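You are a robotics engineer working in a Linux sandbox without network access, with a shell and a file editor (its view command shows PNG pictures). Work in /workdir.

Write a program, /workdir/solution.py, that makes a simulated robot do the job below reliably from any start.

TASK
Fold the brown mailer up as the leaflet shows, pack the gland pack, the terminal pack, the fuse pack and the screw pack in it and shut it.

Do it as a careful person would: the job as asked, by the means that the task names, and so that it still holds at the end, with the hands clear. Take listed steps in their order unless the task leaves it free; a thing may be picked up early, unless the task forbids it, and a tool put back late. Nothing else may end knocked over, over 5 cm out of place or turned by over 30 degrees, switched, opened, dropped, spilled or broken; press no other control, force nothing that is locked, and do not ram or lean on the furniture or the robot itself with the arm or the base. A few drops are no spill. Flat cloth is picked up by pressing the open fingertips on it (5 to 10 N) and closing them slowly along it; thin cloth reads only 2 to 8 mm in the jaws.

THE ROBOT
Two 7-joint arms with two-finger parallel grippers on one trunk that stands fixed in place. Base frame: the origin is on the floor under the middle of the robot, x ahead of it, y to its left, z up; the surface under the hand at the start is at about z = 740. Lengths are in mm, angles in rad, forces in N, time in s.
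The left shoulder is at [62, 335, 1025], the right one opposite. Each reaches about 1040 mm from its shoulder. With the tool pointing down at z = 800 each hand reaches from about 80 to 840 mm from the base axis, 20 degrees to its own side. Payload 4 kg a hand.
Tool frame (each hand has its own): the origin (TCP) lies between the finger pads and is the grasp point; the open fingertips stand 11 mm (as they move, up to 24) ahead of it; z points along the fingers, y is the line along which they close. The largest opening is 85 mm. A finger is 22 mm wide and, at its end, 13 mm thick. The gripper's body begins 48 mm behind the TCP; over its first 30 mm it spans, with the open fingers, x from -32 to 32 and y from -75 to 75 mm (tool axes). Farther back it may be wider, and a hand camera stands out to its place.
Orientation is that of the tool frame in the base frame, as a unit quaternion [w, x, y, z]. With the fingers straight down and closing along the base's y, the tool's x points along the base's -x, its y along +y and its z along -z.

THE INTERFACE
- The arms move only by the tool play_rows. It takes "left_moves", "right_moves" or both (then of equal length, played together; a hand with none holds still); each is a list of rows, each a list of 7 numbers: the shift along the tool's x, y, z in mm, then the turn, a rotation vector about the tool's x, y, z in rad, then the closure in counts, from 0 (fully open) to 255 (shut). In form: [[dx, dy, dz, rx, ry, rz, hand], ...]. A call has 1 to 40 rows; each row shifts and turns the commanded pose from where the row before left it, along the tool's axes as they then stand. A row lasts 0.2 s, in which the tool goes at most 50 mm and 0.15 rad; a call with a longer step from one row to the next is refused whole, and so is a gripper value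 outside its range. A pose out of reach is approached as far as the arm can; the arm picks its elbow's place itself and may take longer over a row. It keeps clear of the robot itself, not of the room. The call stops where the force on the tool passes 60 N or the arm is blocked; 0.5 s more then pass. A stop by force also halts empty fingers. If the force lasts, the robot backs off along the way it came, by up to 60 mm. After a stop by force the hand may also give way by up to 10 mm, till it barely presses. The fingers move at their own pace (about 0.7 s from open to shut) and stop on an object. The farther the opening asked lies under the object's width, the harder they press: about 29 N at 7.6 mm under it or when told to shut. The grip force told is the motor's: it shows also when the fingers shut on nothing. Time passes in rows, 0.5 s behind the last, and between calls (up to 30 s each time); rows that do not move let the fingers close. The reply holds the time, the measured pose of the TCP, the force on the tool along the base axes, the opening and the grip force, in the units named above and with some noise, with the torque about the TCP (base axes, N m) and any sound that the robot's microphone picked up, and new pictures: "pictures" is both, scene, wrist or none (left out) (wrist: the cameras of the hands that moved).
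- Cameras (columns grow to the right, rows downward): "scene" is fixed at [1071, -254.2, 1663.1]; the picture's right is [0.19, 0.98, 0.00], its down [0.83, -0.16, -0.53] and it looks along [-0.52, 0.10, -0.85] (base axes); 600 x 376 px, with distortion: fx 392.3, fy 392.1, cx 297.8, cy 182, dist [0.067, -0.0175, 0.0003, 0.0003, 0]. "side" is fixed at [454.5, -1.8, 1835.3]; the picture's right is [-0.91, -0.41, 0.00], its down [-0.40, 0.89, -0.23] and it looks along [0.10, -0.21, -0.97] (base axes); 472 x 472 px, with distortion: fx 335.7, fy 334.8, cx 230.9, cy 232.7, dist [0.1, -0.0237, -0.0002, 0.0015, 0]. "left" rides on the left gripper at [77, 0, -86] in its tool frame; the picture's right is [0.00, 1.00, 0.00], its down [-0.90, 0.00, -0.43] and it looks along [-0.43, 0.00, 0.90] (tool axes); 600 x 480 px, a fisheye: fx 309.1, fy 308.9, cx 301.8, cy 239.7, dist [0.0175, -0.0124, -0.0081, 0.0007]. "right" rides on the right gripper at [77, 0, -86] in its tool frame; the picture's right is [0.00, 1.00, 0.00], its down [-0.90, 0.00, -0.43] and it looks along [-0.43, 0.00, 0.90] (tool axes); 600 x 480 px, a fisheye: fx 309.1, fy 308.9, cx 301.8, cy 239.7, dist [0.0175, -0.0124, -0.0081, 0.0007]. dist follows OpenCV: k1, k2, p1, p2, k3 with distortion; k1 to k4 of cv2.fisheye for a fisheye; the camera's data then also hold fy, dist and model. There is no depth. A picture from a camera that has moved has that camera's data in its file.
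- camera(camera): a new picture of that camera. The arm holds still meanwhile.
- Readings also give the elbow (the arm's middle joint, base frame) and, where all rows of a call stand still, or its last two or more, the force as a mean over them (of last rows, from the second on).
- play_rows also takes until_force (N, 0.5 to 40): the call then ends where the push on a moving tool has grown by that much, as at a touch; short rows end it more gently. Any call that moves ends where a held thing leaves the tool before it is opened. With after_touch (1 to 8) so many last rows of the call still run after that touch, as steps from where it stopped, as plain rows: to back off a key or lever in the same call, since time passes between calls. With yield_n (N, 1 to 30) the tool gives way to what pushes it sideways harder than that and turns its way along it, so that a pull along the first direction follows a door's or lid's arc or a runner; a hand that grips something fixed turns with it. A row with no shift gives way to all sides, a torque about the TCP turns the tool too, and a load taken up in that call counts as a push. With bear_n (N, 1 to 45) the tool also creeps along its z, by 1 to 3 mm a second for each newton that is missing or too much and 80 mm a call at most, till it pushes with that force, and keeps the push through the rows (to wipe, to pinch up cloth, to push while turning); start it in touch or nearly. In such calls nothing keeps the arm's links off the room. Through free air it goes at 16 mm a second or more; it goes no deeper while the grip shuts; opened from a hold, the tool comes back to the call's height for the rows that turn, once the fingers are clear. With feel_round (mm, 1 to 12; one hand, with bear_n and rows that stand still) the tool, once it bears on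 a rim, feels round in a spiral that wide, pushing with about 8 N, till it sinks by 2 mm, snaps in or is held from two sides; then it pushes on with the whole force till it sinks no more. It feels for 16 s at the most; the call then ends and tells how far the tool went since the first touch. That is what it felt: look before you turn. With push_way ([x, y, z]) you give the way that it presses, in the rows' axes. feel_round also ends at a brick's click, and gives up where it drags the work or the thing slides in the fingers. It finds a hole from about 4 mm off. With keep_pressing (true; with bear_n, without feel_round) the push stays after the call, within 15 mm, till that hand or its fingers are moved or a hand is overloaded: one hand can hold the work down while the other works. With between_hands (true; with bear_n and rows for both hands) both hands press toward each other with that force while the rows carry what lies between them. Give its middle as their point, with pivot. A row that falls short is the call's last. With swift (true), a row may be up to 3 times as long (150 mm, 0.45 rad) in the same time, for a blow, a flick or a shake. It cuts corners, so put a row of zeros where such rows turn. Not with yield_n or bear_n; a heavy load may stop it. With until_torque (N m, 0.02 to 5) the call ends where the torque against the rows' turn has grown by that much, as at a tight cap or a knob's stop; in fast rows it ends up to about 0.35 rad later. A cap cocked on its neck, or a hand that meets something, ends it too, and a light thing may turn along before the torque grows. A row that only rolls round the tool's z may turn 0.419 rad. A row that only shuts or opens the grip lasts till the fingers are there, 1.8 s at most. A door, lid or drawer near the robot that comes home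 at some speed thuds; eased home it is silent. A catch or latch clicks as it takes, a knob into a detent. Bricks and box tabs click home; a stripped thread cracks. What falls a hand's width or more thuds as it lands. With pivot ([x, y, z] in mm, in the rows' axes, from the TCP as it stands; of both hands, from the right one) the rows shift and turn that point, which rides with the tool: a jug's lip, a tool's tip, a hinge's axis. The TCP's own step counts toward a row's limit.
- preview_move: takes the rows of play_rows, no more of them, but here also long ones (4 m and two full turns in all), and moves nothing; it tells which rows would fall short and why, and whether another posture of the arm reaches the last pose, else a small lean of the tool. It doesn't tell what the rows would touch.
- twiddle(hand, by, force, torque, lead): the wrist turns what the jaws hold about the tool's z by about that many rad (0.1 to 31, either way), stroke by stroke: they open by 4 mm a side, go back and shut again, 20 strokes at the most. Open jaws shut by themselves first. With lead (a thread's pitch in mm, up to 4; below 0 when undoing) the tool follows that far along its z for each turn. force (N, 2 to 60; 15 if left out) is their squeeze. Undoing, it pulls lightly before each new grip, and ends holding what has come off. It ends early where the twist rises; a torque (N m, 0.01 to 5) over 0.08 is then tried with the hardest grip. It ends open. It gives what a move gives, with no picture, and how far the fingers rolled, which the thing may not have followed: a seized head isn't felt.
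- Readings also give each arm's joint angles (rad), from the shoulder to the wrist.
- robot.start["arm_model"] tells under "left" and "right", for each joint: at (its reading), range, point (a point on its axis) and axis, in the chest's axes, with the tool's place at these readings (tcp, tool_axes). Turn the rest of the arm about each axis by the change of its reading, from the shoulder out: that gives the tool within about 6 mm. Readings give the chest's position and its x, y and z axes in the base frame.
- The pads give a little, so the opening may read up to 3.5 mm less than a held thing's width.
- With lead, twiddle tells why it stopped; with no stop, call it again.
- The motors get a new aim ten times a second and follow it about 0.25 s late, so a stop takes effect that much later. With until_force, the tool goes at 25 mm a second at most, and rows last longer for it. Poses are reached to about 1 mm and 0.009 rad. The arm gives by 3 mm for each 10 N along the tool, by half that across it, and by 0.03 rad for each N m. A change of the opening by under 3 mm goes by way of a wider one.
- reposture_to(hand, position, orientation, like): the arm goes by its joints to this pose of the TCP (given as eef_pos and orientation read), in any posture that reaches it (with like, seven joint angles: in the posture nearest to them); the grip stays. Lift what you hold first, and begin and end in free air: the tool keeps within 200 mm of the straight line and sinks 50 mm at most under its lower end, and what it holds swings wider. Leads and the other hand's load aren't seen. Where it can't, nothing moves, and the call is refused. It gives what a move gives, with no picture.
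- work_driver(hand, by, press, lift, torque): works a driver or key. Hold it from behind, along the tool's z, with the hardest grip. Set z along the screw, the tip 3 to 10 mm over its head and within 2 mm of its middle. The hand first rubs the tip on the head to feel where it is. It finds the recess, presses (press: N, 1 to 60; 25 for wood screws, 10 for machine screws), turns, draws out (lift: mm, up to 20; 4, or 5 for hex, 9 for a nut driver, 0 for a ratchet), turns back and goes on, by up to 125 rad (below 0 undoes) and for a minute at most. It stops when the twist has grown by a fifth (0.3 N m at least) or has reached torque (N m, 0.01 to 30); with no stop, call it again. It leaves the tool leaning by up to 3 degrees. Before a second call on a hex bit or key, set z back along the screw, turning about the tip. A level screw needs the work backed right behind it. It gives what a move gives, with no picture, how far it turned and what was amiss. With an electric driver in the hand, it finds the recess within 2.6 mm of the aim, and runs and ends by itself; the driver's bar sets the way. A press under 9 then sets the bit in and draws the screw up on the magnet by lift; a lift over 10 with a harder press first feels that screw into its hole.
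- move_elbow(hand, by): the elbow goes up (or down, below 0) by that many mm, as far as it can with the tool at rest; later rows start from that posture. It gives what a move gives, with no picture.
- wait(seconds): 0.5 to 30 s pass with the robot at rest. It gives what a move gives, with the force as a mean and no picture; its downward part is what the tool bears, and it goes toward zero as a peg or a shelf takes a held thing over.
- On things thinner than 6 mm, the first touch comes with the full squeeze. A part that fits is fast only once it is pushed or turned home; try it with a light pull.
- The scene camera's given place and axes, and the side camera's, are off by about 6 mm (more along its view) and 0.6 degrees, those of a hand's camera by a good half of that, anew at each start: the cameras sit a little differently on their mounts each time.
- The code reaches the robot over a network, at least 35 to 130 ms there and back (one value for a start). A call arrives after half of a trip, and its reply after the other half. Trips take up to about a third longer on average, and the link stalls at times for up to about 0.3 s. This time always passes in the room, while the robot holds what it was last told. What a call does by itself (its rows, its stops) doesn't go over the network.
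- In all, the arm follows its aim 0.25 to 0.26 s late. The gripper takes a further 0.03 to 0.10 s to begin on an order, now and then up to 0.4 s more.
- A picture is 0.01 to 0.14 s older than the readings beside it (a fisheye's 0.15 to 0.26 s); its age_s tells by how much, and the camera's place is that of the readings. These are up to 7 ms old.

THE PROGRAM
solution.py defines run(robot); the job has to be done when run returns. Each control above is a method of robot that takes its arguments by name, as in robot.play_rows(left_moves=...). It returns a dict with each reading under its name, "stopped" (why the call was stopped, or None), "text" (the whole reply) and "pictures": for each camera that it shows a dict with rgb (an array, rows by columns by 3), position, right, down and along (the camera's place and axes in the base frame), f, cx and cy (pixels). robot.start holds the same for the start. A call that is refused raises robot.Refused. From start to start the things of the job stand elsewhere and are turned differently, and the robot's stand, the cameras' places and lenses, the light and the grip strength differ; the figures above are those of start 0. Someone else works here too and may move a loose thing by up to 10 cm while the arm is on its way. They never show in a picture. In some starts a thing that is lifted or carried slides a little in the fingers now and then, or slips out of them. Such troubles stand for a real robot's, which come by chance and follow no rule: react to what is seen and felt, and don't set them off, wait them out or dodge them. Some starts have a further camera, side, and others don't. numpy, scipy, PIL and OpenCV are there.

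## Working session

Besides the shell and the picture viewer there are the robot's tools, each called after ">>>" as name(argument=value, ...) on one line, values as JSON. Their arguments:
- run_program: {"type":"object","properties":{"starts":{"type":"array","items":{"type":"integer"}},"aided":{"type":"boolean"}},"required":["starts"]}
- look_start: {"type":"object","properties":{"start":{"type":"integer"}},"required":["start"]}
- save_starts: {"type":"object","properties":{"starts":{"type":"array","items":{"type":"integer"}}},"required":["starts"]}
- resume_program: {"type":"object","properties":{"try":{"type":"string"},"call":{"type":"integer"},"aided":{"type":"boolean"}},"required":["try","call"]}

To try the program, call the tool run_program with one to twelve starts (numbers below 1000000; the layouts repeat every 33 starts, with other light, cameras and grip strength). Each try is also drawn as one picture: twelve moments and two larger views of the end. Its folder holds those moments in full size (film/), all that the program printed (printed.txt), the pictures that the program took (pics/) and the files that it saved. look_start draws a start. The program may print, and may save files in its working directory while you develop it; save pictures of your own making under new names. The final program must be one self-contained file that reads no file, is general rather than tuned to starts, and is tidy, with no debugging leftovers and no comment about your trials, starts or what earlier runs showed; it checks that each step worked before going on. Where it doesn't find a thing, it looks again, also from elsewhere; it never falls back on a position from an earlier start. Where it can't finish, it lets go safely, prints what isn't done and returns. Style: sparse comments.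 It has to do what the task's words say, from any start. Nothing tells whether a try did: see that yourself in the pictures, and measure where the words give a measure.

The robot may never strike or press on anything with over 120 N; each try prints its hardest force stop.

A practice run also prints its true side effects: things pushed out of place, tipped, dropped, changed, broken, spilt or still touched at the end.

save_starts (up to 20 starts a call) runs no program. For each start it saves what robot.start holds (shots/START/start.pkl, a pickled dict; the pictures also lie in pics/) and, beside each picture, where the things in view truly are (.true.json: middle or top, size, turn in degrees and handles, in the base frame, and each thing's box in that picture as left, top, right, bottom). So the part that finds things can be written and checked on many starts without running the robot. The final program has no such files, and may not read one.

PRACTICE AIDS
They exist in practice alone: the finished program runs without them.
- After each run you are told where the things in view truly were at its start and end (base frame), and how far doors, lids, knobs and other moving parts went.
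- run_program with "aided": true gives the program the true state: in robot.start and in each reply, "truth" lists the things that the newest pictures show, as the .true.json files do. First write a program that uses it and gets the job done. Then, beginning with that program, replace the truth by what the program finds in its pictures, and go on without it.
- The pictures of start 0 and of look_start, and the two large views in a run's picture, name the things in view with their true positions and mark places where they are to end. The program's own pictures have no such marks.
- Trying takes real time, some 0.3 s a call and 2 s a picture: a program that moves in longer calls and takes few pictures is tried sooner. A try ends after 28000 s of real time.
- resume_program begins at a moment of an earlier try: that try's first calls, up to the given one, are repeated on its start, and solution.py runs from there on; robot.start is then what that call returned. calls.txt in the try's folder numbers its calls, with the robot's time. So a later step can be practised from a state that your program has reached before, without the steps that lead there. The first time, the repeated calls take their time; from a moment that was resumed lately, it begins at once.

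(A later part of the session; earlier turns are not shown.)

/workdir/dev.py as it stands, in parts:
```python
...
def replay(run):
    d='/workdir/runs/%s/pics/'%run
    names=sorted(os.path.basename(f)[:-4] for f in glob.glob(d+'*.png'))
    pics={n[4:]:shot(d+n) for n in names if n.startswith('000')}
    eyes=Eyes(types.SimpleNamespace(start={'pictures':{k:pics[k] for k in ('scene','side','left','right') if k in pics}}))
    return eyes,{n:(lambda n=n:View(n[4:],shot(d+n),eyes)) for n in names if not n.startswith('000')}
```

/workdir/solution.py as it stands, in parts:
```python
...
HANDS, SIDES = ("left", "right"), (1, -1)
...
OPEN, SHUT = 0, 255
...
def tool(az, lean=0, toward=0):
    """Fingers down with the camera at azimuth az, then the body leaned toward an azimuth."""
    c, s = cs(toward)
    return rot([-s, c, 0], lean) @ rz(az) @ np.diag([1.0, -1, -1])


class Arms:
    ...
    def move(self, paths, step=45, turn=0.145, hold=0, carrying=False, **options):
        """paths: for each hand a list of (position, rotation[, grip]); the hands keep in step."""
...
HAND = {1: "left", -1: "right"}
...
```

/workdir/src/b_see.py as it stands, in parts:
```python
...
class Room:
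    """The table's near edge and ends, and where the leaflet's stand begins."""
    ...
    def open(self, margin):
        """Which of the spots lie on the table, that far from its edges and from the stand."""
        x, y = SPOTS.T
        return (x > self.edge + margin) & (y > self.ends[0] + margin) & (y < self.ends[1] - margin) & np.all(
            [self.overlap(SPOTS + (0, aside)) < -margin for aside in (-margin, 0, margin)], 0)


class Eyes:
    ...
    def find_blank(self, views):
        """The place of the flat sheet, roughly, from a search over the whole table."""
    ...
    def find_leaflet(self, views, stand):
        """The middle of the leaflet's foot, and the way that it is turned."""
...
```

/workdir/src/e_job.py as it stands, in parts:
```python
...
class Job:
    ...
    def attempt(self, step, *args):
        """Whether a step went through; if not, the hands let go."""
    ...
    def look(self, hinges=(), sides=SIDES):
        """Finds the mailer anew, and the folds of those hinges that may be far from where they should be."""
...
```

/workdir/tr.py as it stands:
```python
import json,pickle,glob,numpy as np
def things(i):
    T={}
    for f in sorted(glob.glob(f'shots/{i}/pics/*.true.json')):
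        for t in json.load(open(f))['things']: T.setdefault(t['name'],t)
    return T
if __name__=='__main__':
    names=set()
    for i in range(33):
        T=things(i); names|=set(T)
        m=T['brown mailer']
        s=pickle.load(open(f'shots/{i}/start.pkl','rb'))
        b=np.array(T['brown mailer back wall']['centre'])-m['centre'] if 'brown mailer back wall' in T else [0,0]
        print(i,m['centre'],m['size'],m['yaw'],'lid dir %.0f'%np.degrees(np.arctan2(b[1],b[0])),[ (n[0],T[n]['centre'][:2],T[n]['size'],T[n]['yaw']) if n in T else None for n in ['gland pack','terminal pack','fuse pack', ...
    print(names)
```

View /workdir/v/a.png

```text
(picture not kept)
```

```bash
cd /workdir && cat src/e_job.py
```

```text
HOME = np.array([504.0, 0, 90])
NOOK = np.array([171.3, 75.6, 0])
LOOKOUTS = np.array([(480.0, 330, 1060), (590, 470, 1020), (380, 470, 1020)])
OUTLINE = spread((0, 0, 0), {}, {name: rim[0][::3] for name, rim in RIMS.items()})[:, :2]
HOLDS = {name: points for name in PANELS if len(points := within(PANELS[name][3], 9, 17))}


def outline(place):
    return OUTLINE @ rz(place[2])[:2, :2].T + place[:2]


def diagonal(turn):
    """The nook that, with the one opposite, lies most across the robot's front when the sheet is turned so far from home."""
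    return NOOK * (1, 1 if wrap(turn, 180) < 0 else -1, 1)


def pointing(s, leaflet, across, gap):
    """A shut hand that points at the leaflet's face, low down, from a gap before it; stretched out where that is far."""
    point = np.r_[leaflet[:2], TABLE] + rz(leaflet[2]) @ (32, s * across, 46)
    far = np.clip((np.linalg.norm(point - SHOULDER[HAND[s]]) - 920) / 100, 0, 1)
    heading = leaflet[2] - s * (20 - 15 * far * (s * leaflet[2] < 0))
    R = tool(heading, 56 + 18 * far, heading + 180)
    return point - (TIP + gap) * R[:, 2], R, SHUT


class Job:
    def __init__(self, robot):
        self.arms, self.eyes = Arms(robot), Eyes(robot)
        self.folder = Folder(self.arms)
        self.place, self.folds, self.seen = self.eyes.find_blank(self.eyes.first), {}, {}
        self.packs, self.packed, self.fumbled, self.leaflet_moved = {}, [], set(), False

    @property
    def place(self):
        return np.r_[self.folder.centre[:2], self.folder.yaw]

    @place.setter
    def place(self, place):
        self.folder.centre, self.folder.yaw = np.r_[place[:2], TABLE], place[2]

    def attempt(self, step, *args):
        """Whether a step went through; if not, the hands let go."""
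        try:
            step(*args)
            return True
        except Trouble as trouble:
            self.folder.show("AGAIN " + str(trouble))
            self.let_go()
            return False

    def let_go(self):
        arms = self.arms
        with suppress(Trouble):
            arms.move({h: [arms.pose(h) + (counts(min(85, arms.opening(h) + 8)),)] for h in HANDS}, hold=3)
        for h in HANDS:
            p, R = arms.pose(h)
            if p[2] < 940:
                with suppress(Trouble):
                    p = p - 70 * R[:, 2]
                    arms.go(h, (p, R), (np.r_[min(p[0], 600), p[1], 1000], R), step=30)
            arms.unflip(h)

    def rest(self, *sides):
        self.arms.move({HAND[s]: [(np.array([450.0, s * 340, 960]), tool(0), OPEN)] for s in sides})
        for s in sides:
            self.arms.unflip(HAND[s])

    def unwind(self):
        """Rolls the wrists from their stops to the middle of their range."""
        arms, paths = self.arms, {}
        for s, h in HAND.items():
            p, R = np.array([480.0, s * 260, 1010]), arms.pose(h)[1]
            paths[h] = [(p, R), (p, R @ rz(-90 * s * np.sign(arms.last[h + "_joint angles"][6]))), (p, tool(0))]
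        arms.move(paths, turn=0.149)
        for h in HANDS:
            arms.unflip(h)
        arms.raise_elbows()

    def overview(self, rolls):
        arms, (x, y, _), views = self.arms, self.place, []
        spot = {s: np.array([np.clip(x, 470, 560), np.clip(y, -80, 80) + s * 190, 980]) for s in SIDES}
        for az in rolls:
            arms.move({HAND[s]: [(spot[s], tool(0), OPEN)] for s in SIDES}, turn=0.149)
            arms.move({HAND[s]: [(spot[s], tool(s * az))] for s in SIDES}, turn=0.149, hold=2)
            views += self.eyes.look(*HANDS)
        return views

    def survey(self, rolls=(-85, 85)):
        """Looks the table over; with the hands rolled both ways, that also shows how the cameras sit."""
        eyes = self.eyes
        views = self.overview(rolls) + eyes.look(*eyes.fixed)
        self.place = eyes.find_blank(views)
        self.room = Room(views, self.place)
        self.leaflet = eyes.find_leaflet(views, self.room.stand)
        self.place = eyes.fit(views, self.place, {}, {}, calibrate=len(rolls) > 1 and not self.caught())[0]; self.report("survey")
        self.room = Room(views, self.place); log("ROOM", self.room.edge, self.room.ends, self.room.stand, self.room.overlap(outline(self.place)).max().round())
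        self.spot_packs(views)

    def under_leaflet(self, names=PANELS):
        """These panels' rims along the leaflet: how far they lie past its foot, and where."""
        rim = spread(self.place, {}, {name: RIMS[name][0] for name in names}, names)[:, :2]
        rim = (rim - self.leaflet[:2]) @ rz(self.leaflet[2])[:2, :2]
        return np.vstack([rim[abs(rim[:, 1]) < 215], (-999, 0)]).T

    def caught(self, depth=-2):
        log("DEPTH %.0f" % self.under_leaflet()[0].max(), I(self.leaflet), I(self.place), 't%.0f' % self.arms.last['time_s'])
        return self.under_leaflet()[0].max() > depth

    def spot_packs(self, views):
        allowed = self.room.open(15)
        for pack in PACKS:
            near, score = self.eyes.spot_pack(views, pack, allowed)
            if score > 0.6 and pack not in self.packed:
                self.packs[pack] = near
                allowed = allowed & (cdist(SPOTS, [near])[:, 0] > 40)
        log("SPOT", *self.packs.values())

    def others(self, pack):
        return np.array([at for name, at in self.packs.items() if name != pack] + [(0, 0)])

    def side_of(self, pack):
        """Each hand takes the two packs that lie nearer to it, as long as it reaches them."""
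        ys = {name: at[1] for name, at in self.packs.items()}
        left = ys[pack] > 0 if abs(ys[pack]) > 150 else pack in sorted(ys, key=ys.get)[2:]
        return 1 if left else -1

    def look_round(self, tries=0):
        self.rest(*SIDES)
        self.arms.move({HAND[s]: [(LOOKOUTS[tries % len(LOOKOUTS)] * (1, s, 1), tool(0))] for s in SIDES}, hold=2)
        self.spot_packs(self.eyes.look(*HANDS, *self.eyes.fixed))

    def find_packs(self):
        for tries in range(6):
            if len(self.packs) == len(PACKS):
                return
            self.look_round(tries)
        raise Trouble("not all the packs were found")

    def hover(self, hand, spot):
        self.arms.go(hand, reaching(hand, (*spot, TABLE + 120), 0, OPEN_TIP) + (OPEN,), hold=2)
        return self.eyes.look(hand)[0]

    def lay_flat(self, hand, pack, view, place):
        """Lays a pack that has come to stand on its side or end down again, label up. Tells whether it stood."""
        length, width, thickness = PACKS[pack]
        height = feel_height(self.arms, hand, *place, thickness + 7); log("HEIGHT %.1f" % height)
        if height < thickness + 11:
            return False
        size = (length, thickness, width) if height < (length + width) / 2 else (width, thickness, length)
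        x, y, yaw = self.eyes.fit_pack(view, pack, place[:2], size)[0]
        face = np.array([[(0.5, a, z) for a in np.linspace(-0.4, 0.4, 20)] for z in np.linspace(0.15, 0.85, 12)]) * (thickness, size[0], size[2])

        def printed(facing):
            view = self.hover(hand, (x - 60, y) + 110 * rz(facing)[:2, 0]); log("FACE", I((x, y, facing)), view.sample(view.light, face @ rz(facing).T + (x, y, TABLE)).std(1).mean())
            return view.sample(view.light, face @ rz(facing).T + (x, y, TABLE)).std(1).mean()

        tip_over(self.arms, hand, x, y, max((yaw - 90, yaw + 90), key=printed), size)
        return True

    def sight(self, hand, pack):
        """Hovers over a pack till it is seen to lie flat and right below."""
        for tries in range(7):
            aim = self.packs[pack]
            view = self.hover(hand, aim)
            allowed = self.room.open(0) & (cdist(SPOTS, [aim])[:, 0] < 150) & (cdist(SPOTS, self.others(pack)).min(1) > 36)
            near, score = self.eyes.spot_pack([view], pack, allowed)
            place, misfit = self.eyes.fit_pack(view, pack, near, PACKS[pack]) if score > 0.15 else (None, 1)
            if misfit > (0.45 if pack in self.fumbled else 0.35):
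                self.look_round(tries)
                continue
            self.packs[pack] = place[:2]
            if np.linalg.norm(place[:2] - aim) < 30 and not (pack in self.fumbled and self.lay_flat(hand, pack, view, place)):
                self.fumbled.add(pack)
                return place
        self.fumbled.add(pack)
        raise Trouble(f"the {pack} wasn't found")

    def legs(self):
        """The way to slide the flat sheet home: for each leg, the nooks to hold it by and the places it passes."""
        (x, y, yaw), room, legs = self.place, self.room, []
        off = wrap(yaw - HOME[2])
        for goal in (0,) if abs(off) < 98 else (90 * np.sign(off), 0):
            nook, path = diagonal((off + goal) / 2), []
            for yaw in HOME[2] + np.linspace(off, goal, int(abs(goal - off) / 7) + 2):
                nearest = room.edge + max(100, 24 + abs((rz(yaw) @ nook)[0]))
                farthest = room.stand - 25 - outline(np.r_[0, 0, yaw])[:, 0].max()
                path.append(np.r_[min(max(HOME[0], nearest), farthest), HOME[1], yaw])
            start = np.r_[x, y, path[0][2]]
            legs.append((nook, [start, np.r_[min(x, path[0][0]), start[1:]], *path]))
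            (x, y, _), off = path[-1], goal
        return legs

    def in_the_way(self, points, margin=0):
        """Which of the points the sheet would sweep over, or the hands as they fold it."""
        places = [place for _, path in self.legs() for a, b in zip(path, path[1:]) for place in np.linspace(a, b, 4)]
        swept = cKDTree(np.vstack([outline(place) for place in places])).query(points, distance_upper_bound=90)[0] < 55 + margin
        x, y = abs(points - HOME[:2]).T - margin
        return swept | (points[:, 0] < HOME[0] + 180 + margin) & (y < 340) | (x < 85) & (y < 460)

    def park(self, pack):
        side = self.side_of(pack)
        hand = HAND[side]
        self.rest(-side)
        (x, y, yaw), others = self.sight(hand, pack), self.others(pack)

        def elbow_room(grip):
            reach = rz(grip.azimuth(yaw))[:2, 1] * (grip.width / 2 + 20)
            return min(65, cdist([(x, y) + reach, (x, y) - reach], others).min())

        spots = SPOTS[self.room.open(60) & (cdist(SPOTS, others).min(1) > 115) & (cdist(SPOTS, [SHOULDER[hand][:2]])[:, 0] < 675)]
        spots = spots[~self.in_the_way(spots, 22)]
        if not len(spots):
            raise Trouble(f"there is no room to set the {pack} aside")
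        spot = spots[cdist(spots, [(600, side * 450), (x, y)]).dot((1, 0.4)).argmin()]
        grip = max((Grip(hand, pack, across) for across in (True, False)), key=elbow_room)
        grip.pick(self.arms, x, y, yaw, 35)
        grip.put(self.arms, *spot)
        self.packs[pack] = spot
        self.fumbled.remove(pack)

    def misplaced(self, pack):
        at = self.packs[pack][None]
        return self.in_the_way(at)[0] or cdist(at, self.others(pack)).min() < 92

    def slide(self, nook, path):
        """Slides the sheet along a path, with a fingertip in each of two opposite nooks of its outline."""
        arms, facing = self.arms, wrap((path[0][2] + path[-1][2]) / 2, 180)

        def poses(place, height, gap=0, squeeze=0):
            Q, found = rz(place[2]), {}
            for corner in (nook, -nook):
                hand = HAND[1 if (Q @ corner)[1] > 0 else -1]
                point = np.r_[place[:2], TABLE + height] + Q @ (corner + gap * np.sign(corner))
                p, R = reaching(hand, point, wrap(place[2] - facing, 180) + facing, TIP)
                found[hand] = p + arms.give(hand, -squeeze * Q @ corner / np.linalg.norm(corner), R), R, SHUT
            return found

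        def through(*stops, **options):
            arms.move({h: [poses(*stop)[h] for stop in stops] for h in HANDS}, **options)

        through((path[0], 80, 12))
        arms.raise_elbows()
        through((path[0], 30, 12), hold=2)
        self.glance(*HANDS)
        shift = np.r_[self.place[:2] - path[0][:2], wrap(self.place[2] - path[0][2])]
        if np.any(abs(shift) > (35, 35, 12)):
            return through((path[0], 120, 12))
        path[0] = path[0] + shift
        through((path[0], 8, 12), (path[0], -3.5, 12), step=9); self.folder.show("down")
        through((path[0], -3.5, 0, 4), step=5, hold=1); self.folder.show("squeeze")
        if max(arms.pose(h)[0][2] + TIP * arms.pose(h)[1][2, 2] - poses(path[0], 0)[h][0][2] - TIP * arms.aim[h][1][2, 2] for h in HANDS) < 1.6:
            through(*[(place, -3.5, 0, 4) for place in path], step=22, hold=2); self.folder.show("carried")
            self.place = path[0] = path[-1]
        through((path[0], -1), (path[0], -1, 4), (path[0], 120, 6), step=20)

    def glance(self, *cameras):
        views = self.eyes.look(*self.eyes.fixed, *cameras)
        self.place = self.eyes.fit(views, self.eyes.find_blank(views), {}, {})[0]; self.report("glance")

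    def dragged(self, place, before):
        """Where something is that has moved along with the sheet."""
        turn = wrap(self.place[2] - before[2])
        return np.r_[self.place[:2] + rz(turn)[:2, :2] @ (place[:2] - before[:2]), place[2:] + turn]

    def purchase(self, lever):
        """The holding hand's side, where it pins the sheet, and where the other pushes the leaflet:
        at the caught flap, or beside it so that another part of the sheet serves as a fulcrum."""
        def wrist(side, points, azimuth, length):
            return np.linalg.norm(points + length * np.transpose(cs(azimuth)) - SHOULDER[HAND[side]][:2], axis=1)

        flap = max(PANELS, key=lambda name: self.under_leaflet([name])[0].max())
        depth, across = self.under_leaflet([flap])
        middle = np.average(across, weights=np.maximum(depth - min(0, depth.max() - 6), 0))
        depth, across = self.under_leaflet([name for name in PANELS if name != flap])
        swing = np.arctan2(-depth, abs(across - middle)) + 9 * (abs(across - middle) < 55)
        across = np.clip(middle + lever * (swing.min() < 0.45) * (middle - across[swing.argmin()]), -196, 196); log("FLAP", flap, "middle %.0f swing %.2f" % (middle, swing.min()))
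        push, holds, options = self.leaflet[:2] + across * rz(self.leaflet[2])[:2, 1], spread(self.place, {}, HOLDS, HOLDS)[:, :2], []
        length, heading = np.linalg.norm(push - holds, axis=1), np.degrees(np.arctan2(*(push - holds).T[::-1]))
        for side in SIDES:
            slant = wrap(heading - self.leaflet[2])
            cost = abs(slant) + 0.05 * abs(length - 330) + 0.2 * np.maximum(wrist(-side, push, heading + 180 + side * 30, 257) - 620, 0) - 0.02 * side * holds[:, 1]
            fit = (length > 245) & (abs(slant) < 25) & (wrist(side, holds, heading + side * 45, 85) < 705)
            options += [(score, side, hold) for score, hold in zip(cost[fit], holds[fit])]
        if not options:
            raise Lost("the sheet is caught in the leaflet, out of reach")
        best = min(options, key=lambda option: option[0]); log("PURCHASE across %.0f cost %.0f" % (across, best[0]), best[1], I(best[2]), I(push))
        return *best[1:], push

    def draw_out(self, limit, lever):
        """Pins the sheet down and pushes lightly on the leaflet's foot; under a steady push the flap creeps out."""
        arms, (side, hold, push) = self.arms, self.purchase(lever)
        holder, pusher, heading = HAND[side], HAND[-side], np.degrees(np.arctan2(*(push - hold)[::-1]))
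        way, aside = rz(heading)[:, 0], -side * rz(heading)[:, 1]

        def holding(height, force=(0, 0, 0)):
            R = tool(heading + side * 50, 16, heading + side * 45)
            return np.r_[hold, TABLE + height] - R @ (11, 0, TIP) + arms.give(holder, np.array(force), R), R, SHUT

        def pushing(by, height=38, out=0):
            R = tool(heading + side * 25, 56, heading + 180 + side * 30)
            return np.r_[push, TABLE + height] + by * way + out * aside - R[:, 2] * TIP, R, SHUT

        arms.move({holder: [holding(110)], pusher: [(np.array([540.0, push[1] - side * 250, 980]), tool(0), OPEN)]}, hold=1)
        before = self.place
        self.glance(*HANDS)
        hold, push, self.leaflet = (self.dragged(point, before) for point in (hold, push, self.leaflet))
        arms.go(holder, holding(15))
        arms.go(holder, holding(4, (0, 0, -10)), step=10)
        arms.bear(holder, 33, (0, 0, -1), 5, keep_pressing=True); self.folder.show("held")
        arms.go(pusher, pushing(-60, 110, out=60), pushing(-15))
        stroke, gone = min(140, limit - self.leaflet[0] + 25), []
        for force in (12, 12, 12, 17, 21, 24, *[26] * 70):
            arms.bear(pusher, force, way + (0, 0, 0.1), 4 if force < 26 else 3); self.report_push(pusher, holder, way, pushing(0)[0], holding(3)[0])
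            gone.append(way @ (arms.pose(pusher)[0] - pushing(0)[0]))
            felt = -way @ arms.force(pusher)
            loose = felt < 8 or felt - way @ arms.force(holder) > 22
            if gone[-1] > stroke or len(gone) > 6 and loose or len(gone) > 20 and gone[-1] - gone[-13] < 5:
                break
            if felt > 22:
                arms.wait(5)
        self.let_go()

    def work_loose(self):
        """Parts the sheet from the leaflet, drawing both forward whenever they come too near the back of the table."""
        edge, until, self.leaflet_moved = self.room.edge, self.arms.last["time_s"] + 650, True
        spare = [at[0] - edge - 90 + cdist([at], outline(self.place)).min() for at in self.packs.values()]
        start = self.place[:2] - (max(0, min(50, self.leaflet[0] - edge - 510, *spare)), 0)
        for lever in (0, 0, 1, 0, 1, 0, 0, 1):
            if (before := self.place)[0] > start[0] + 35:
                self.attempt(self.slide, diagonal(wrap(before[2] - HOME[2])), [before, np.r_[start, before[2]]])
                self.leaflet = self.dragged(self.leaflet, before)
            if self.leaflet[0] < edge + 595:
                self.attempt(self.draw_out, edge + 610, lever)
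            self.survey([85])
            if not self.caught():
                self.survey()
            if not self.caught():
                return
            if self.arms.last["time_s"] > until:
                break
        raise Trouble("the sheet is stuck fast under the leaflet")

    def free_sheet(self):
        first = self.eyes.first
        self.leaflet = self.leaflet_home = self.eyes.find_leaflet(first, Room(first, self.place).stand)
        plainly = self.caught(15)
        self.unwind()
        self.survey()
        if plainly or self.caught():
            self.work_loose()

    def bring_home(self):
        self.find_packs()
        for _ in range(14):
            off = np.r_[self.place[:2] - HOME[:2], wrap(self.place[2] - HOME[2])]
            if self.caught(10):
                self.work_loose()
            elif any(map(self.misplaced, PACKS)):
                for pack in filter(self.misplaced, PACKS):
                    any(self.attempt(self.park, pack) for _ in range(3))
            elif np.any(abs(off - (2, 0, 0)) > (5, 12, 2.5)):
                self.attempt(self.slide, *self.legs()[0])
            else:
                return
            self.survey()
        raise Trouble("the sheet couldn't be brought before the robot")

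    def look(self, hinges=(), sides=SIDES):
        """Finds the mailer anew, and the folds of those hinges that may be far from where they should be."""
        f, eyes = self.folder, self.eyes
        doubt = {name: 3 for name in ("front", "back", "lid") if name in self.folds} | dict.fromkeys(hinges, 8)
        for post in ((215, -60, 230), (270, -90, 290)):
            self.arms.move({HAND[s]: [f.pose(s, post, az=OUT, lean=20) + (OPEN,)] for s in sides}, hold=2)
            views = eyes.look(*[HAND[s] for s in sides], *eyes.fixed)
            self.place, self.folds, agreeing = eyes.fit(views, *eyes.match(views, self.place, self.folds, hinges), doubt, reaches=(8, 5, 4, 3)); self.report("look")
            if agreeing > 260:
                return views
        raise Lost("the mailer doesn't lie as it should")

    def fold(self, what, act, goals, slack, sides=SIDES):
        """Does a step till the hinges are seen to stand at their goals."""
        for _ in range(3):
            self.seen, self.folds = self.folds, self.folds | goals
            try:
                act()
                self.look(slack, sides)
            except Trouble as trouble:
                self.folder.show("AGAIN " + str(trouble))
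                self.let_go()
                self.look(slack)
                continue
            if all(abs(self.folds[name] - goals[name]) < slack[name] for name in slack):
                return
            self.folder.show("AGAIN " + what)
        raise Trouble(f"the {what} didn't fold")

    def raise_front(self):
        self.look()
        self.fold("front wall", lambda: self.folder.front_wall(160), {"front": 87, ("front ear", 1): -12, ("front ear", -1): -12}, {"front": 9})

    def raise_back(self):
        self.fold("back wall", lambda: self.folder.back_wall(162), {"back": 92, "lid": 5}, {"back": 11})

    def fold_ears(self, s):
        def act():
            f.hold_front(-s)
            if self.seen["back"] + self.seen["lid"] > 96:
                f.lean_back(s)
            f.ears(s, 160)
            f.free_front(-s)

        f, ears = self.folder, [("front ear", s), ("back ear", s)]
        self.fold("ears", act, dict.fromkeys(ears, 90) | {"back": 82}, dict.fromkeys(ears, 30) | {"back": 30})

    def roll_side(self, s):
        def act():
            clicks = self.arms.clicks
            f.hold_front(-s)
            if max(self.seen.get(wall, 0) for wall in walls) > 20:
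                f.flatten_side(s)
            f.prop_back(s)
            f.side_wall(s)
            f.lock_side(s)
            f.seat_side(s, clicks)
            f.free_front(-s)

        f, walls = self.folder, [("outer", s), ("top", s), ("inner", s)]
        self.fold("side wall", act, dict.fromkeys(walls, 90) | {"back": 86}, dict(zip(walls, (10, 35, 35))))

    def slots(self):
        order = sorted(PACKS, key=lambda pack: -self.packs[pack][1])
        pairs = {s: sorted(order[::s][:2], key=lambda pack: -s * PACKS[pack][0]) for s in SIDES}
        return [(pairs[s][i], s, min(76 - PACKS[pairs[s][i]][0] / 2, 45), row * (3.5 + PACKS[pairs[s][i]][1] / 2)) for i, row in enumerate((1, -1)) for s in SIDES]

    def make_room(self, pack, side):
        """Keeps the mailer in the middle, unless the hand needs that room to pick up a pack."""
        y = side * np.clip(side * self.packs[pack][1] - 250, -160, 0)
        if abs(y - self.place[1]) > 25:
            self.rest(side)
            self.folder.drag(-side, y)
            self.look()

    def stow(self, pack, side, u, v):
        hand = HAND[side]
        self.make_room(pack, side)
        self.rest(-side)
        grip = Grip(hand, pack, off=max(v - 14, 0))
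        grip.pick(self.arms, *self.sight(hand, pack), 80)
        grip.stow(self.folder, side, u, v)

    def holds(self, pack):
        """Whether the pack shows in the mailer; if not, it is looked for."""
        views, (length, width, height) = self.look()[:2], PACKS[pack]
        floor = plane(np.arange(-84, 85, 4), np.arange(-52, 53, 4), height + 3) @ rz(self.place[2]).T + (*self.place[:2], 0)
        log("HOLDS", pack, I([view.sample(view.coloured(pack), floor).sum() * 16 / length / width for view in views]))
        if max(view.sample(view.coloured(pack), floor).sum() for view in views) * 16 > 0.5 * length * width:
            return True
        self.look_round()
        return np.all(abs((self.packs[pack] - self.place[:2]) @ rz(self.place[2])[:2, :2]) < (90, 55))

    def fill(self):
        self.look_round()
        for pack, *slot in self.slots():
            for _ in range(5):
                self.attempt(self.stow, pack, *slot)
                if self.holds(pack):
                    self.packed.append(pack)
                    del self.packs[pack]
                    break
            else:
                raise Trouble(f"the {pack} didn't get in")

    def fold_wings(self):
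        def act():
            f.both(lambda s: [f.pose(s, (190, 0, 230), az=OUT, lean=12)])
            self.arms.raise_elbows()
            f.wings()
            f.lower_lid(1)

        f, wings = self.folder, [("wing", s) for s in SIDES]
        self.fold("wings", act, dict.fromkeys(wings, 88) | {"back": 91, "lid": 65}, dict.fromkeys(wings, 25) | {"lid": 20}, [1])

    def shut(self):
        def act():
            if self.seen["lid"] < 80:
                f.tuck(1)
                f.tuck_in(1)
            f.press_lid(1)

        f = self.folder
        self.fold("lid", act, {"back": 86, "lid": 93, "tuck": 86}, {"lid": 8, "tuck": 20})
        self.rest(*SIDES)

    def square_leaflet(self):
        """Turns the leaflet toward the robot, by a light push on its nearer end."""
        s, (*foot, yaw) = np.sign(self.leaflet[2]), self.leaflet
        pushed = np.r_[foot + rz(yaw)[:2, 0] * min(55, 2.5 * abs(yaw)), yaw]
        self.rest(*SIDES)
        self.arms.go(HAND[s], pointing(s, self.leaflet, 165, 90), hold=2)
        self.arms.go(HAND[s], pointing(s, self.leaflet, 165, 20), pointing(s, pushed, 165, 0), step=8, until_force=6)
        self.arms.go(HAND[s], pointing(s, self.leaflet, 165, 90))

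    def carry_leaflet(self):
        """Slides the leaflet back between two fingers, one at each of its sides."""
        def through(*stops, **options):
            self.arms.move({HAND[s]: [pointing(s, place, 223 + gap, back - 22) for place, gap, back in stops] for s in SIDES}, **options); self.folder.show("leaflet")

        self.rest(*SIDES)
        through((self.leaflet, 25, 110), hold=2)
        through((self.leaflet, 25, 0), step=12, until_force=6)
        through((self.leaflet, -8, 0), step=6, hold=1)
        through(*[(place, -8, 0) for place in np.linspace(self.leaflet, self.leaflet_home, 5)], step=10, hold=1, until_force=12)
        through((self.leaflet_home, 25, 0), (self.leaflet_home, 25, 110), step=15)

    def leaflet_back(self):
        self.leaflet = self.eyes.find_leaflet(self.overview([85]), self.room.stand); log("LEAFLET", I(self.leaflet), I(self.leaflet_home), 't%.0f' % self.arms.last['time_s'])
        off = self.leaflet_home - self.leaflet
        return np.hypot(*off[:2]) < 20 and abs(off[2]) < 8

    def return_leaflet(self):
        if not self.leaflet_moved:
            return
        for tries_left in range(9, -1, -1):
            if self.leaflet_back():
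                return self.rest(*SIDES)
            ends = {HAND[s]: pointing(s, self.leaflet, 235, -22) for s in SIDES}; log("REACH", *["%.0f" % np.linalg.norm(p - 310 * R[:, 2] - SHOULDER[h]) for h, (p, R, _) in ends.items()])
            reached = all(np.linalg.norm(p - 310 * R[:, 2] - SHOULDER[h]) < 738 for h, (p, R, _) in ends.items())
            if not tries_left or not reached and abs(self.leaflet[2]) < 6:
                raise Trouble("the leaflet isn't where it stood")
            self.attempt(self.carry_leaflet if reached else self.square_leaflet)

    def steps(self):
        return [("free the sheet", self.free_sheet),
                ("lay the sheet before the robot", self.bring_home),
                ("raise the front wall", self.raise_front),
                ("raise the back wall", self.raise_back),
                ("fold the left ears in", lambda: self.fold_ears(1)),
                ("fold the right ears in", lambda: self.fold_ears(-1)),
                ("lock the right side wall", lambda: self.roll_side(-1)),
                ("lock the left side wall", lambda: self.roll_side(1)),
                ("put the packs in", self.fill),
                ("fold the wings", self.fold_wings),
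                ("shut the lid", self.shut),
                ("leave the leaflet where it stood", self.return_leaflet)]


def run(robot):
    job = Job(robot)
    steps = job.steps()
    for i, (_, step) in enumerate(steps):
        try:
            step()
        except (Trouble, Lost, robot.Refused) as trouble:
            print(f"Stopped: {trouble}. Not done: {', '.join(name for name, _ in steps[i:])}.")
            with suppress(robot.Refused):
                job.let_go()
            return
    print("The mailer is folded, packed and shut.")
```

View /workdir/runs/101_start1025/film.png

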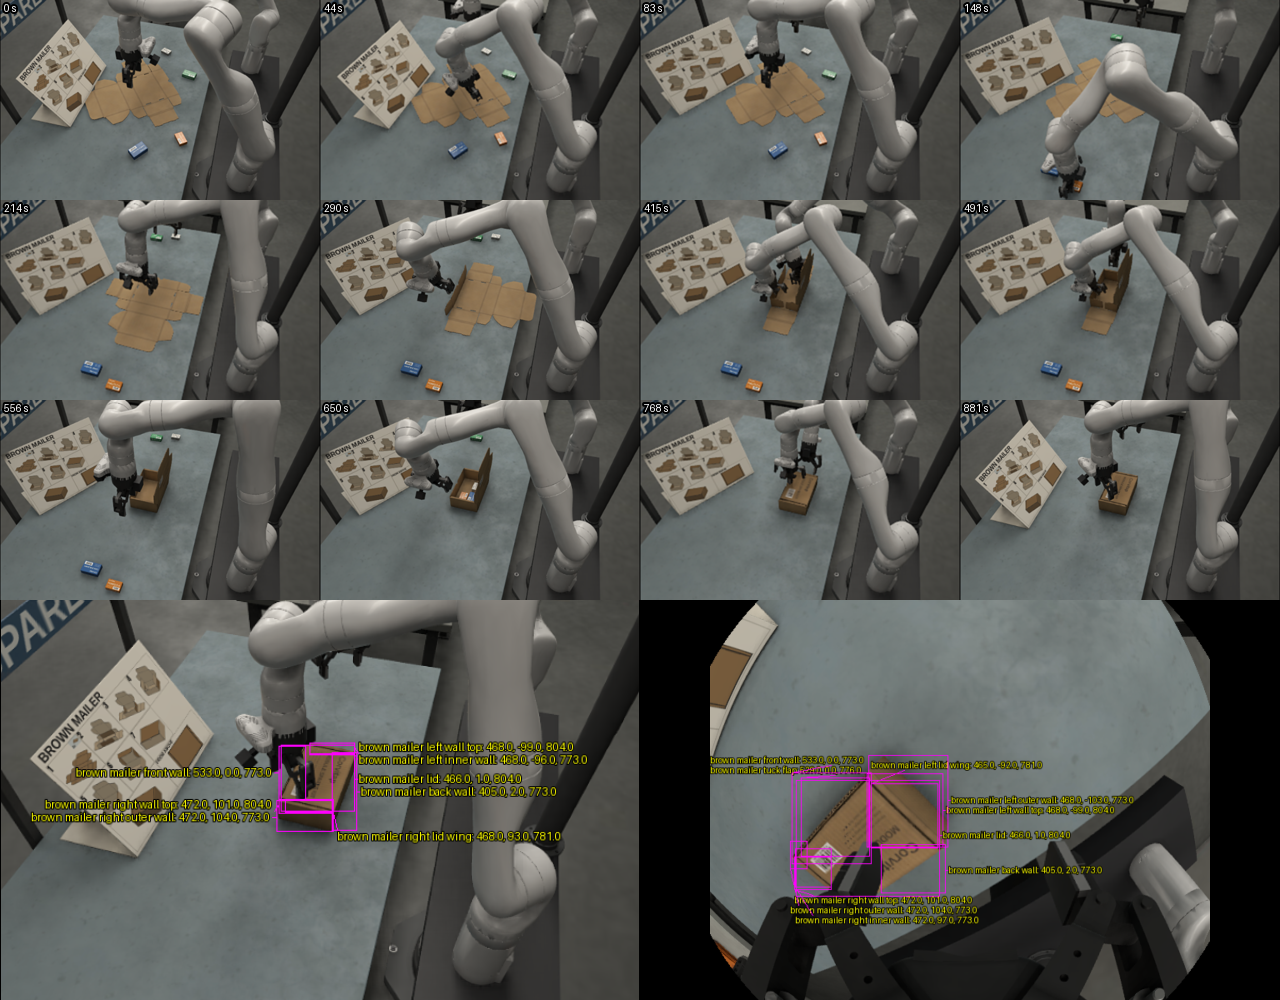

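```bash
cd /workdir && cat src/a_core.py && cat dev.py && ls runs/101_start1025 && ls runs/101_start1025/pics | tail -20
```

```text
import re
from contextlib import suppress
from itertools import product

import cv2
import numpy as np
from scipy.spatial import cKDTree
from scipy.spatial.distance import cdist
from scipy.spatial.transform import Rotation

HANDS, SIDES = ("left", "right"), (1, -1)
TABLE = 740.0
OPEN, SHUT = 0, 255


class Trouble(Exception):
    """A step went wrong, and may be tried again."""


class Lost(Exception):
    """The mailer is in no state to go on with."""


def cs(deg):
    return np.cos(np.radians(deg)), np.sin(np.radians(deg))


def wrap(deg, period=360):
    return (deg + period / 2) % period - period / 2


def rot(axis, deg):
    return Rotation.from_rotvec(np.array(axis, float) * np.radians(deg)).as_matrix()


def rz(deg):
    return rot([0, 0, 1], deg)


def tool(az, lean=0, toward=0):
    """Fingers down with the camera at azimuth az, then the body leaned toward an azimuth."""
    c, s = cs(toward)
    return rot([-s, c, 0], lean) @ rz(az) @ np.diag([1.0, -1, -1])


class Arms:
    """Moves the hands through poses in the base frame and keeps track of what they were told."""

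    def __init__(self, robot):
        self.robot, self.last = robot, robot.start
        self.model = robot.start.get("arm_model")
        self.aim = {h: self.pose(h) for h in HANDS}
        self.grip, self.clicks = {h: OPEN for h in HANDS}, 0

    def pose(self, hand):
        w, x, y, z = self.last[hand + "_orientation"]
        return np.array(self.last[hand + "_eef_pos"], float), Rotation.from_quat([x, y, z, w]).as_matrix()

    def force(self, hand):
        return np.array(self.last.get(hand + "_mean force", self.last[hand + "_contact_force"]), float)

    def opening(self, hand):
        return self.last[hand + "_opening"]

    def move(self, paths, step=45, turn=0.145, hold=0, carrying=False, **options):
        """paths: for each hand a list of (position, rotation[, grip]); the hands keep in step."""
        now = {h: (*self.aim[h], self.grip[h]) for h in paths}
        plan = []
        for i in range(max(map(len, paths.values()))):
            legs, count = {}, 1
            for h, path in paths.items():
                p, R, *grip = path[min(i, len(path) - 1)]
                shift, spin = p - now[h][0], Rotation.from_matrix(now[h][1].T @ R).as_rotvec()
                legs[h] = shift, spin, int(grip[0]) if grip else now[h][2]
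                count = max(count, np.linalg.norm(shift) / step, np.linalg.norm(spin) / turn)
            count = int(np.ceil(count))
            for _ in range(count):
                now = {h: (now[h][0] + shift / count, now[h][1] @ Rotation.from_rotvec(spin / count).as_matrix(), grip)
                       for h, (shift, spin, grip) in legs.items()}
                plan.append(now)
        plan += [now] * hold
        while plan:
            part, plan = plan[:40], plan[40:]
            self.last = self.robot.play_rows(**{h + "_moves": self.rows(h, part) for h in paths}, **options)
            self.clicks += self.last["text"].count("click")
            stopped, meant = self.last["stopped"], dict(self.aim)
            done = min(len(part), int(re.search(r"row (\d+)|$", stopped).group(1) or 1)) if stopped else len(part)
            for h, (p, R, grip) in part[done - 1].items():
                self.aim[h], self.grip[h] = (p, R), grip
            if stopped:
                self.aim = {h: self.pose(h) for h in HANDS}
                if carrying or "left the tool" not in stopped:
                    raise Trouble(stopped)
                rest = part[done - 1:] + plan
                return self.move({h: [row[h] for row in rest] if h in paths else [meant[h]] for h in HANDS}, 49, 0.149, **options)
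            for h in paths:
                (p, R), (want_p, want_R), load = self.pose(h), self.aim[h], np.linalg.norm(self.force(h))
                miss, twist = np.linalg.norm(p - want_p), np.degrees(Rotation.from_matrix(R.T @ want_R).magnitude())
                if miss > 15 + 0.9 * load or twist > 4 + 0.3 * load:
                    self.aim.update({h: self.pose(h) for h in paths})
                    raise Trouble(f"the {h} hand fell short by {miss:.0f} mm and {twist:.0f} degrees")
                if load < 1.5 and not plan:
                    self.aim[h] = p, R

    def rows(self, hand, plan):
        rows, (p, R) = [], self.aim[hand]
        for next_p, next_R, grip in (row[hand] for row in plan):
            rows.append([*map(float, R.T @ (next_p - p)), *map(float, Rotation.from_matrix(R.T @ next_R).as_rotvec()), grip])
            p, R = next_p, next_R
        return rows

    def go(self, hand, *path, **options):
        self.move({hand: list(path)}, **options)

    def bear(self, hand, force, way, rows, **options):
        """Lets the hand creep along a way till it pushes with a force."""
        R = self.aim[hand][1]
        self.last = self.robot.play_rows(**{hand + "_moves": [[0] * 6 + [self.grip[hand]]] * rows}, bear_n=force,
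                                         push_way=(R.T @ way / np.linalg.norm(way)).tolist(), **options)
        if self.last["stopped"]:
            self.aim = {h: self.pose(h) for h in HANDS}
            raise Trouble(self.last["stopped"])
        self.aim[hand] = self.pose(hand)[0] - self.give(hand, self.force(hand), R), R

    def wait(self, seconds):
        self.last = self.robot.wait(seconds=seconds)

    def raise_elbows(self):
        for h in HANDS:
            self.last = self.robot.move_elbow(hand=h, by=200)

    def unflip(self, hand):
        """Brings an arm that is bent over backward at the shoulder or the wrist into its usual posture."""
        if min(self.last[hand + "_joint angles"][1::4]) < 0 and self.pose(hand)[0][2] > 930:
            with suppress(self.robot.Refused):
                self.last = self.robot.reposture_to(hand=hand, position=self.last[hand + "_eef_pos"], orientation=self.last[hand + "_orientation"],
                                                    like=[0, 0.5, 0, 1.5, 0, 1.2, -0.5])
                self.aim[hand] = self.pose(hand)

    def give(self, hand, force, R):
        """How far the hand yields to a force on it."""
        m = self.model[hand]
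        frame, origin, points, axes = np.eye(3), np.zeros(3), [], []
        turns = np.array(self.last[hand + "_joint angles"]) - m["at"]
        for point, axis, q in zip(np.array(m["point"]), np.array(m["axis"]), turns):
            points.append(frame @ point + origin)
            axes.append(frame @ axis)
            step = Rotation.from_rotvec(axis * q).as_matrix()
            origin, frame = origin + frame @ (point - step @ point), frame @ step
        J = np.cross(axes, frame @ m["tcp"] + origin - points)
        soft = np.array([0.67] * 4 + [2.85] * 3) * 1e-6
        return J.T @ (soft * (J @ force)) + 0.14 * force + 0.24 * R[:, 2] * (R[:, 2] @ force)
import glob,pickle,numpy as np,types
exec(''.join(open(f).read() for f in sorted(glob.glob('/workdir/src/[a-x]*.py'))))
from tr import things
from PIL import Image
np.set_printoptions(suppress=True,precision=2,linewidth=200)
def start(i):
    return types.SimpleNamespace(start=pickle.load(open(f'/workdir/shots/{i}/start.pkl','rb')))
def overlay(view,place,folds,found=None,k=2):
    im=cv2.resize(view.shot['rgb'],None,fx=k,fy=k,interpolation=cv2.INTER_CUBIC)
    for n,(R,p) in frames(place,folds).items():
        for a in view.project(RIMS[n][0]@R.T+p): cv2.circle(im,tuple(np.int32((a+.5)*k-.5)),1,(0,0,255),-1)
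    if found:
        F=frames(place,folds)
        for n,pts,nor,off in found:
            at=view.project(pts@F[n][0].T+F[n][1]); e=at+nor*(off-(at*nor).sum(1))[:,None]
            for a in e: cv2.circle(im,tuple(np.int32((a+.5)*k-.5)),1,(255,0,0),-1)
    return im
import json,os
def shot(path):
    d={k:(np.array(v) if isinstance(v,list) else v) for k,v in json.load(open(path+'.json')).items()}; d['rgb']=np.array(Image.open(path+'.png').convert('RGB')); return d
def replay(run):
    d='/workdir/runs/%s/pics/'%run
    names=sorted(os.path.basename(f)[:-4] for f in glob.glob(d+'*.png'))
    pics={n[4:]:shot(d+n) for n in names if n.startswith('000')}
    eyes=Eyes(types.SimpleNamespace(start={'pictures':{k:pics[k] for k in ('scene','side','left','right') if k in pics}}))
    return eyes,{n:(lambda n=n:View(n[4:],shot(d+n),eyes)) for n in names if not n.startswith('000')}
calls.txt
film
film.png
pics
printed.txt
solution.py
479_left.json
479_left.png
480_right.json
480_right.png
481_scene.json
481_scene.png
482_side.json
482_side.png
486_left.json
486_left.png
487_right.json
487_right.png
496_left.json
496_left.png
497_right.json
497_right.png
505_left.json
505_left.png
506_right.json
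506_right.png
```

```bash
cd /workdir && cat > /tmp/c.py <<'E'
import sys; sys.path.insert(0,'/workdir')
exec(open('/workdir/dev.py').read())
eyes,V=replay('101_start1025')
first=eyes.first
place=eyes.find_blank(first); room=Room(first,place)
print('home',eyes.find_leaflet(first,room.stand))
for a,b in (('486_left','487_right'),('496_left','497_right'),('505_left','506_right')):
    print(a,eyes.find_leaflet([V[a](),V[b]()],room.stand))
E
timeout 300 python3 /tmp/c.py; ls runs/101_start1025/film; python3 - <<'E'
from PIL import Image
import glob,numpy as np
f=sorted(glob.glob('/workdir/runs/101_start1025/film/*'))
a=Image.open(f[0]).convert('RGB'); b=Image.open(f[11]).convert('RGB')
print(f[0],f[11],a.size)
o=Image.new('RGB',(a.width*3,a.height)); o.paste(a,(0,0)); o.paste(b,(a.width,0)); o.paste(Image.blend(a,b,0.5),(2*a.width,0)); o.save('/workdir/v/b.png')
E
```

```text
home [805.    77.25   2.  ]
486_left [849.1  67.5 -28.5]
496_left [865.  60. -32.]
505_left [901.  30. -20.]
00_0s.png
01_44s.png
02_83s.png
03_148s.png
04_214s.png
05_290s.png
06_415s.png
07_491s.png
08_556s.png
09_650s.png
10_768s.png
11_881s.png
/workdir/runs/101_start1025/film/00_0s.png /workdir/runs/101_start1025/film/11_881s.png (640, 400)
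```

View /workdir/v/b.png

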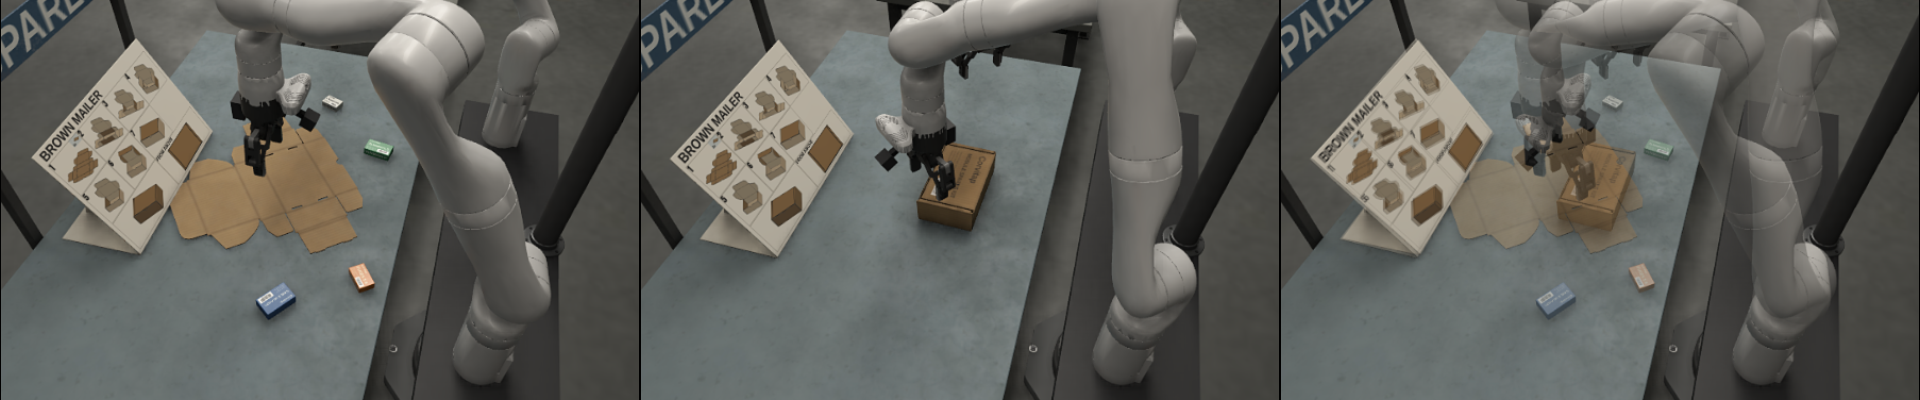

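```bash
cd /workdir && cp -r src src_101 && python3 - <<'E'
p='src/e_job.py'; s=open(p).read()
old='''        arms, (x, y, _), views = self.arms, self.place, []
        spot = {s: np.array([np.clip(x, 470, 560), np.clip(y, -80, 80) + s * 190, 980]) for s in SIDES}
        for az in rolls:
            arms.move({HAND[s]: [(spot[s], tool(0), OPEN)] for s in SIDES}, turn=0.149)
            arms.move({HAND[s]: [(spot[s], tool(s * az))] for s in SIDES}, turn=0.149, hold=2)
            views += self.eyes.look(*HANDS)
'''
new='''        def roll(az):
            arms.move({HAND[s]: [(spot[s], tool(0), OPEN)] for s in SIDES}, turn=0.149)
            arms.move({HAND[s]: [(spot[s], tool(s * az))] for s in SIDES}, turn=0.149, hold=2)

        arms, (x, y, _), views = self.arms, self.place, []
        spot = {s: np.array([np.clip(x, 470, 560), np.clip(y, -80, 80) + s * 190, 980]) for s in SIDES}
        for az in rolls:
            if not self.attempt(roll, az):
                roll(az)
            views += self.eyes.look(*HANDS)
'''
assert old in s
open(p,'w').write(s.replace(old,new))
E
python3 mkfinal.py && cp solution.py final_102.py && diff final_101.py solution.py; python3 -c "import solution" && echo ok
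```

```text
1457 lines
978a979,982
>         def roll(az):
>             arms.move({HAND[s]: [(spot[s], tool(0), OPEN)] for s in SIDES}, turn=0.149)
>             arms.move({HAND[s]: [(spot[s], tool(s * az))] for s in SIDES}, turn=0.149, hold=2)
> 
982,983c986,987
<             arms.move({HAND[s]: [(spot[s], tool(0), OPEN)] for s in SIDES}, turn=0.149)
<             arms.move({HAND[s]: [(spot[s], tool(s * az))] for s in SIDES}, turn=0.149, hold=2)
---
>             if not self.attempt(roll, az):
>                 roll(az)
ok
```

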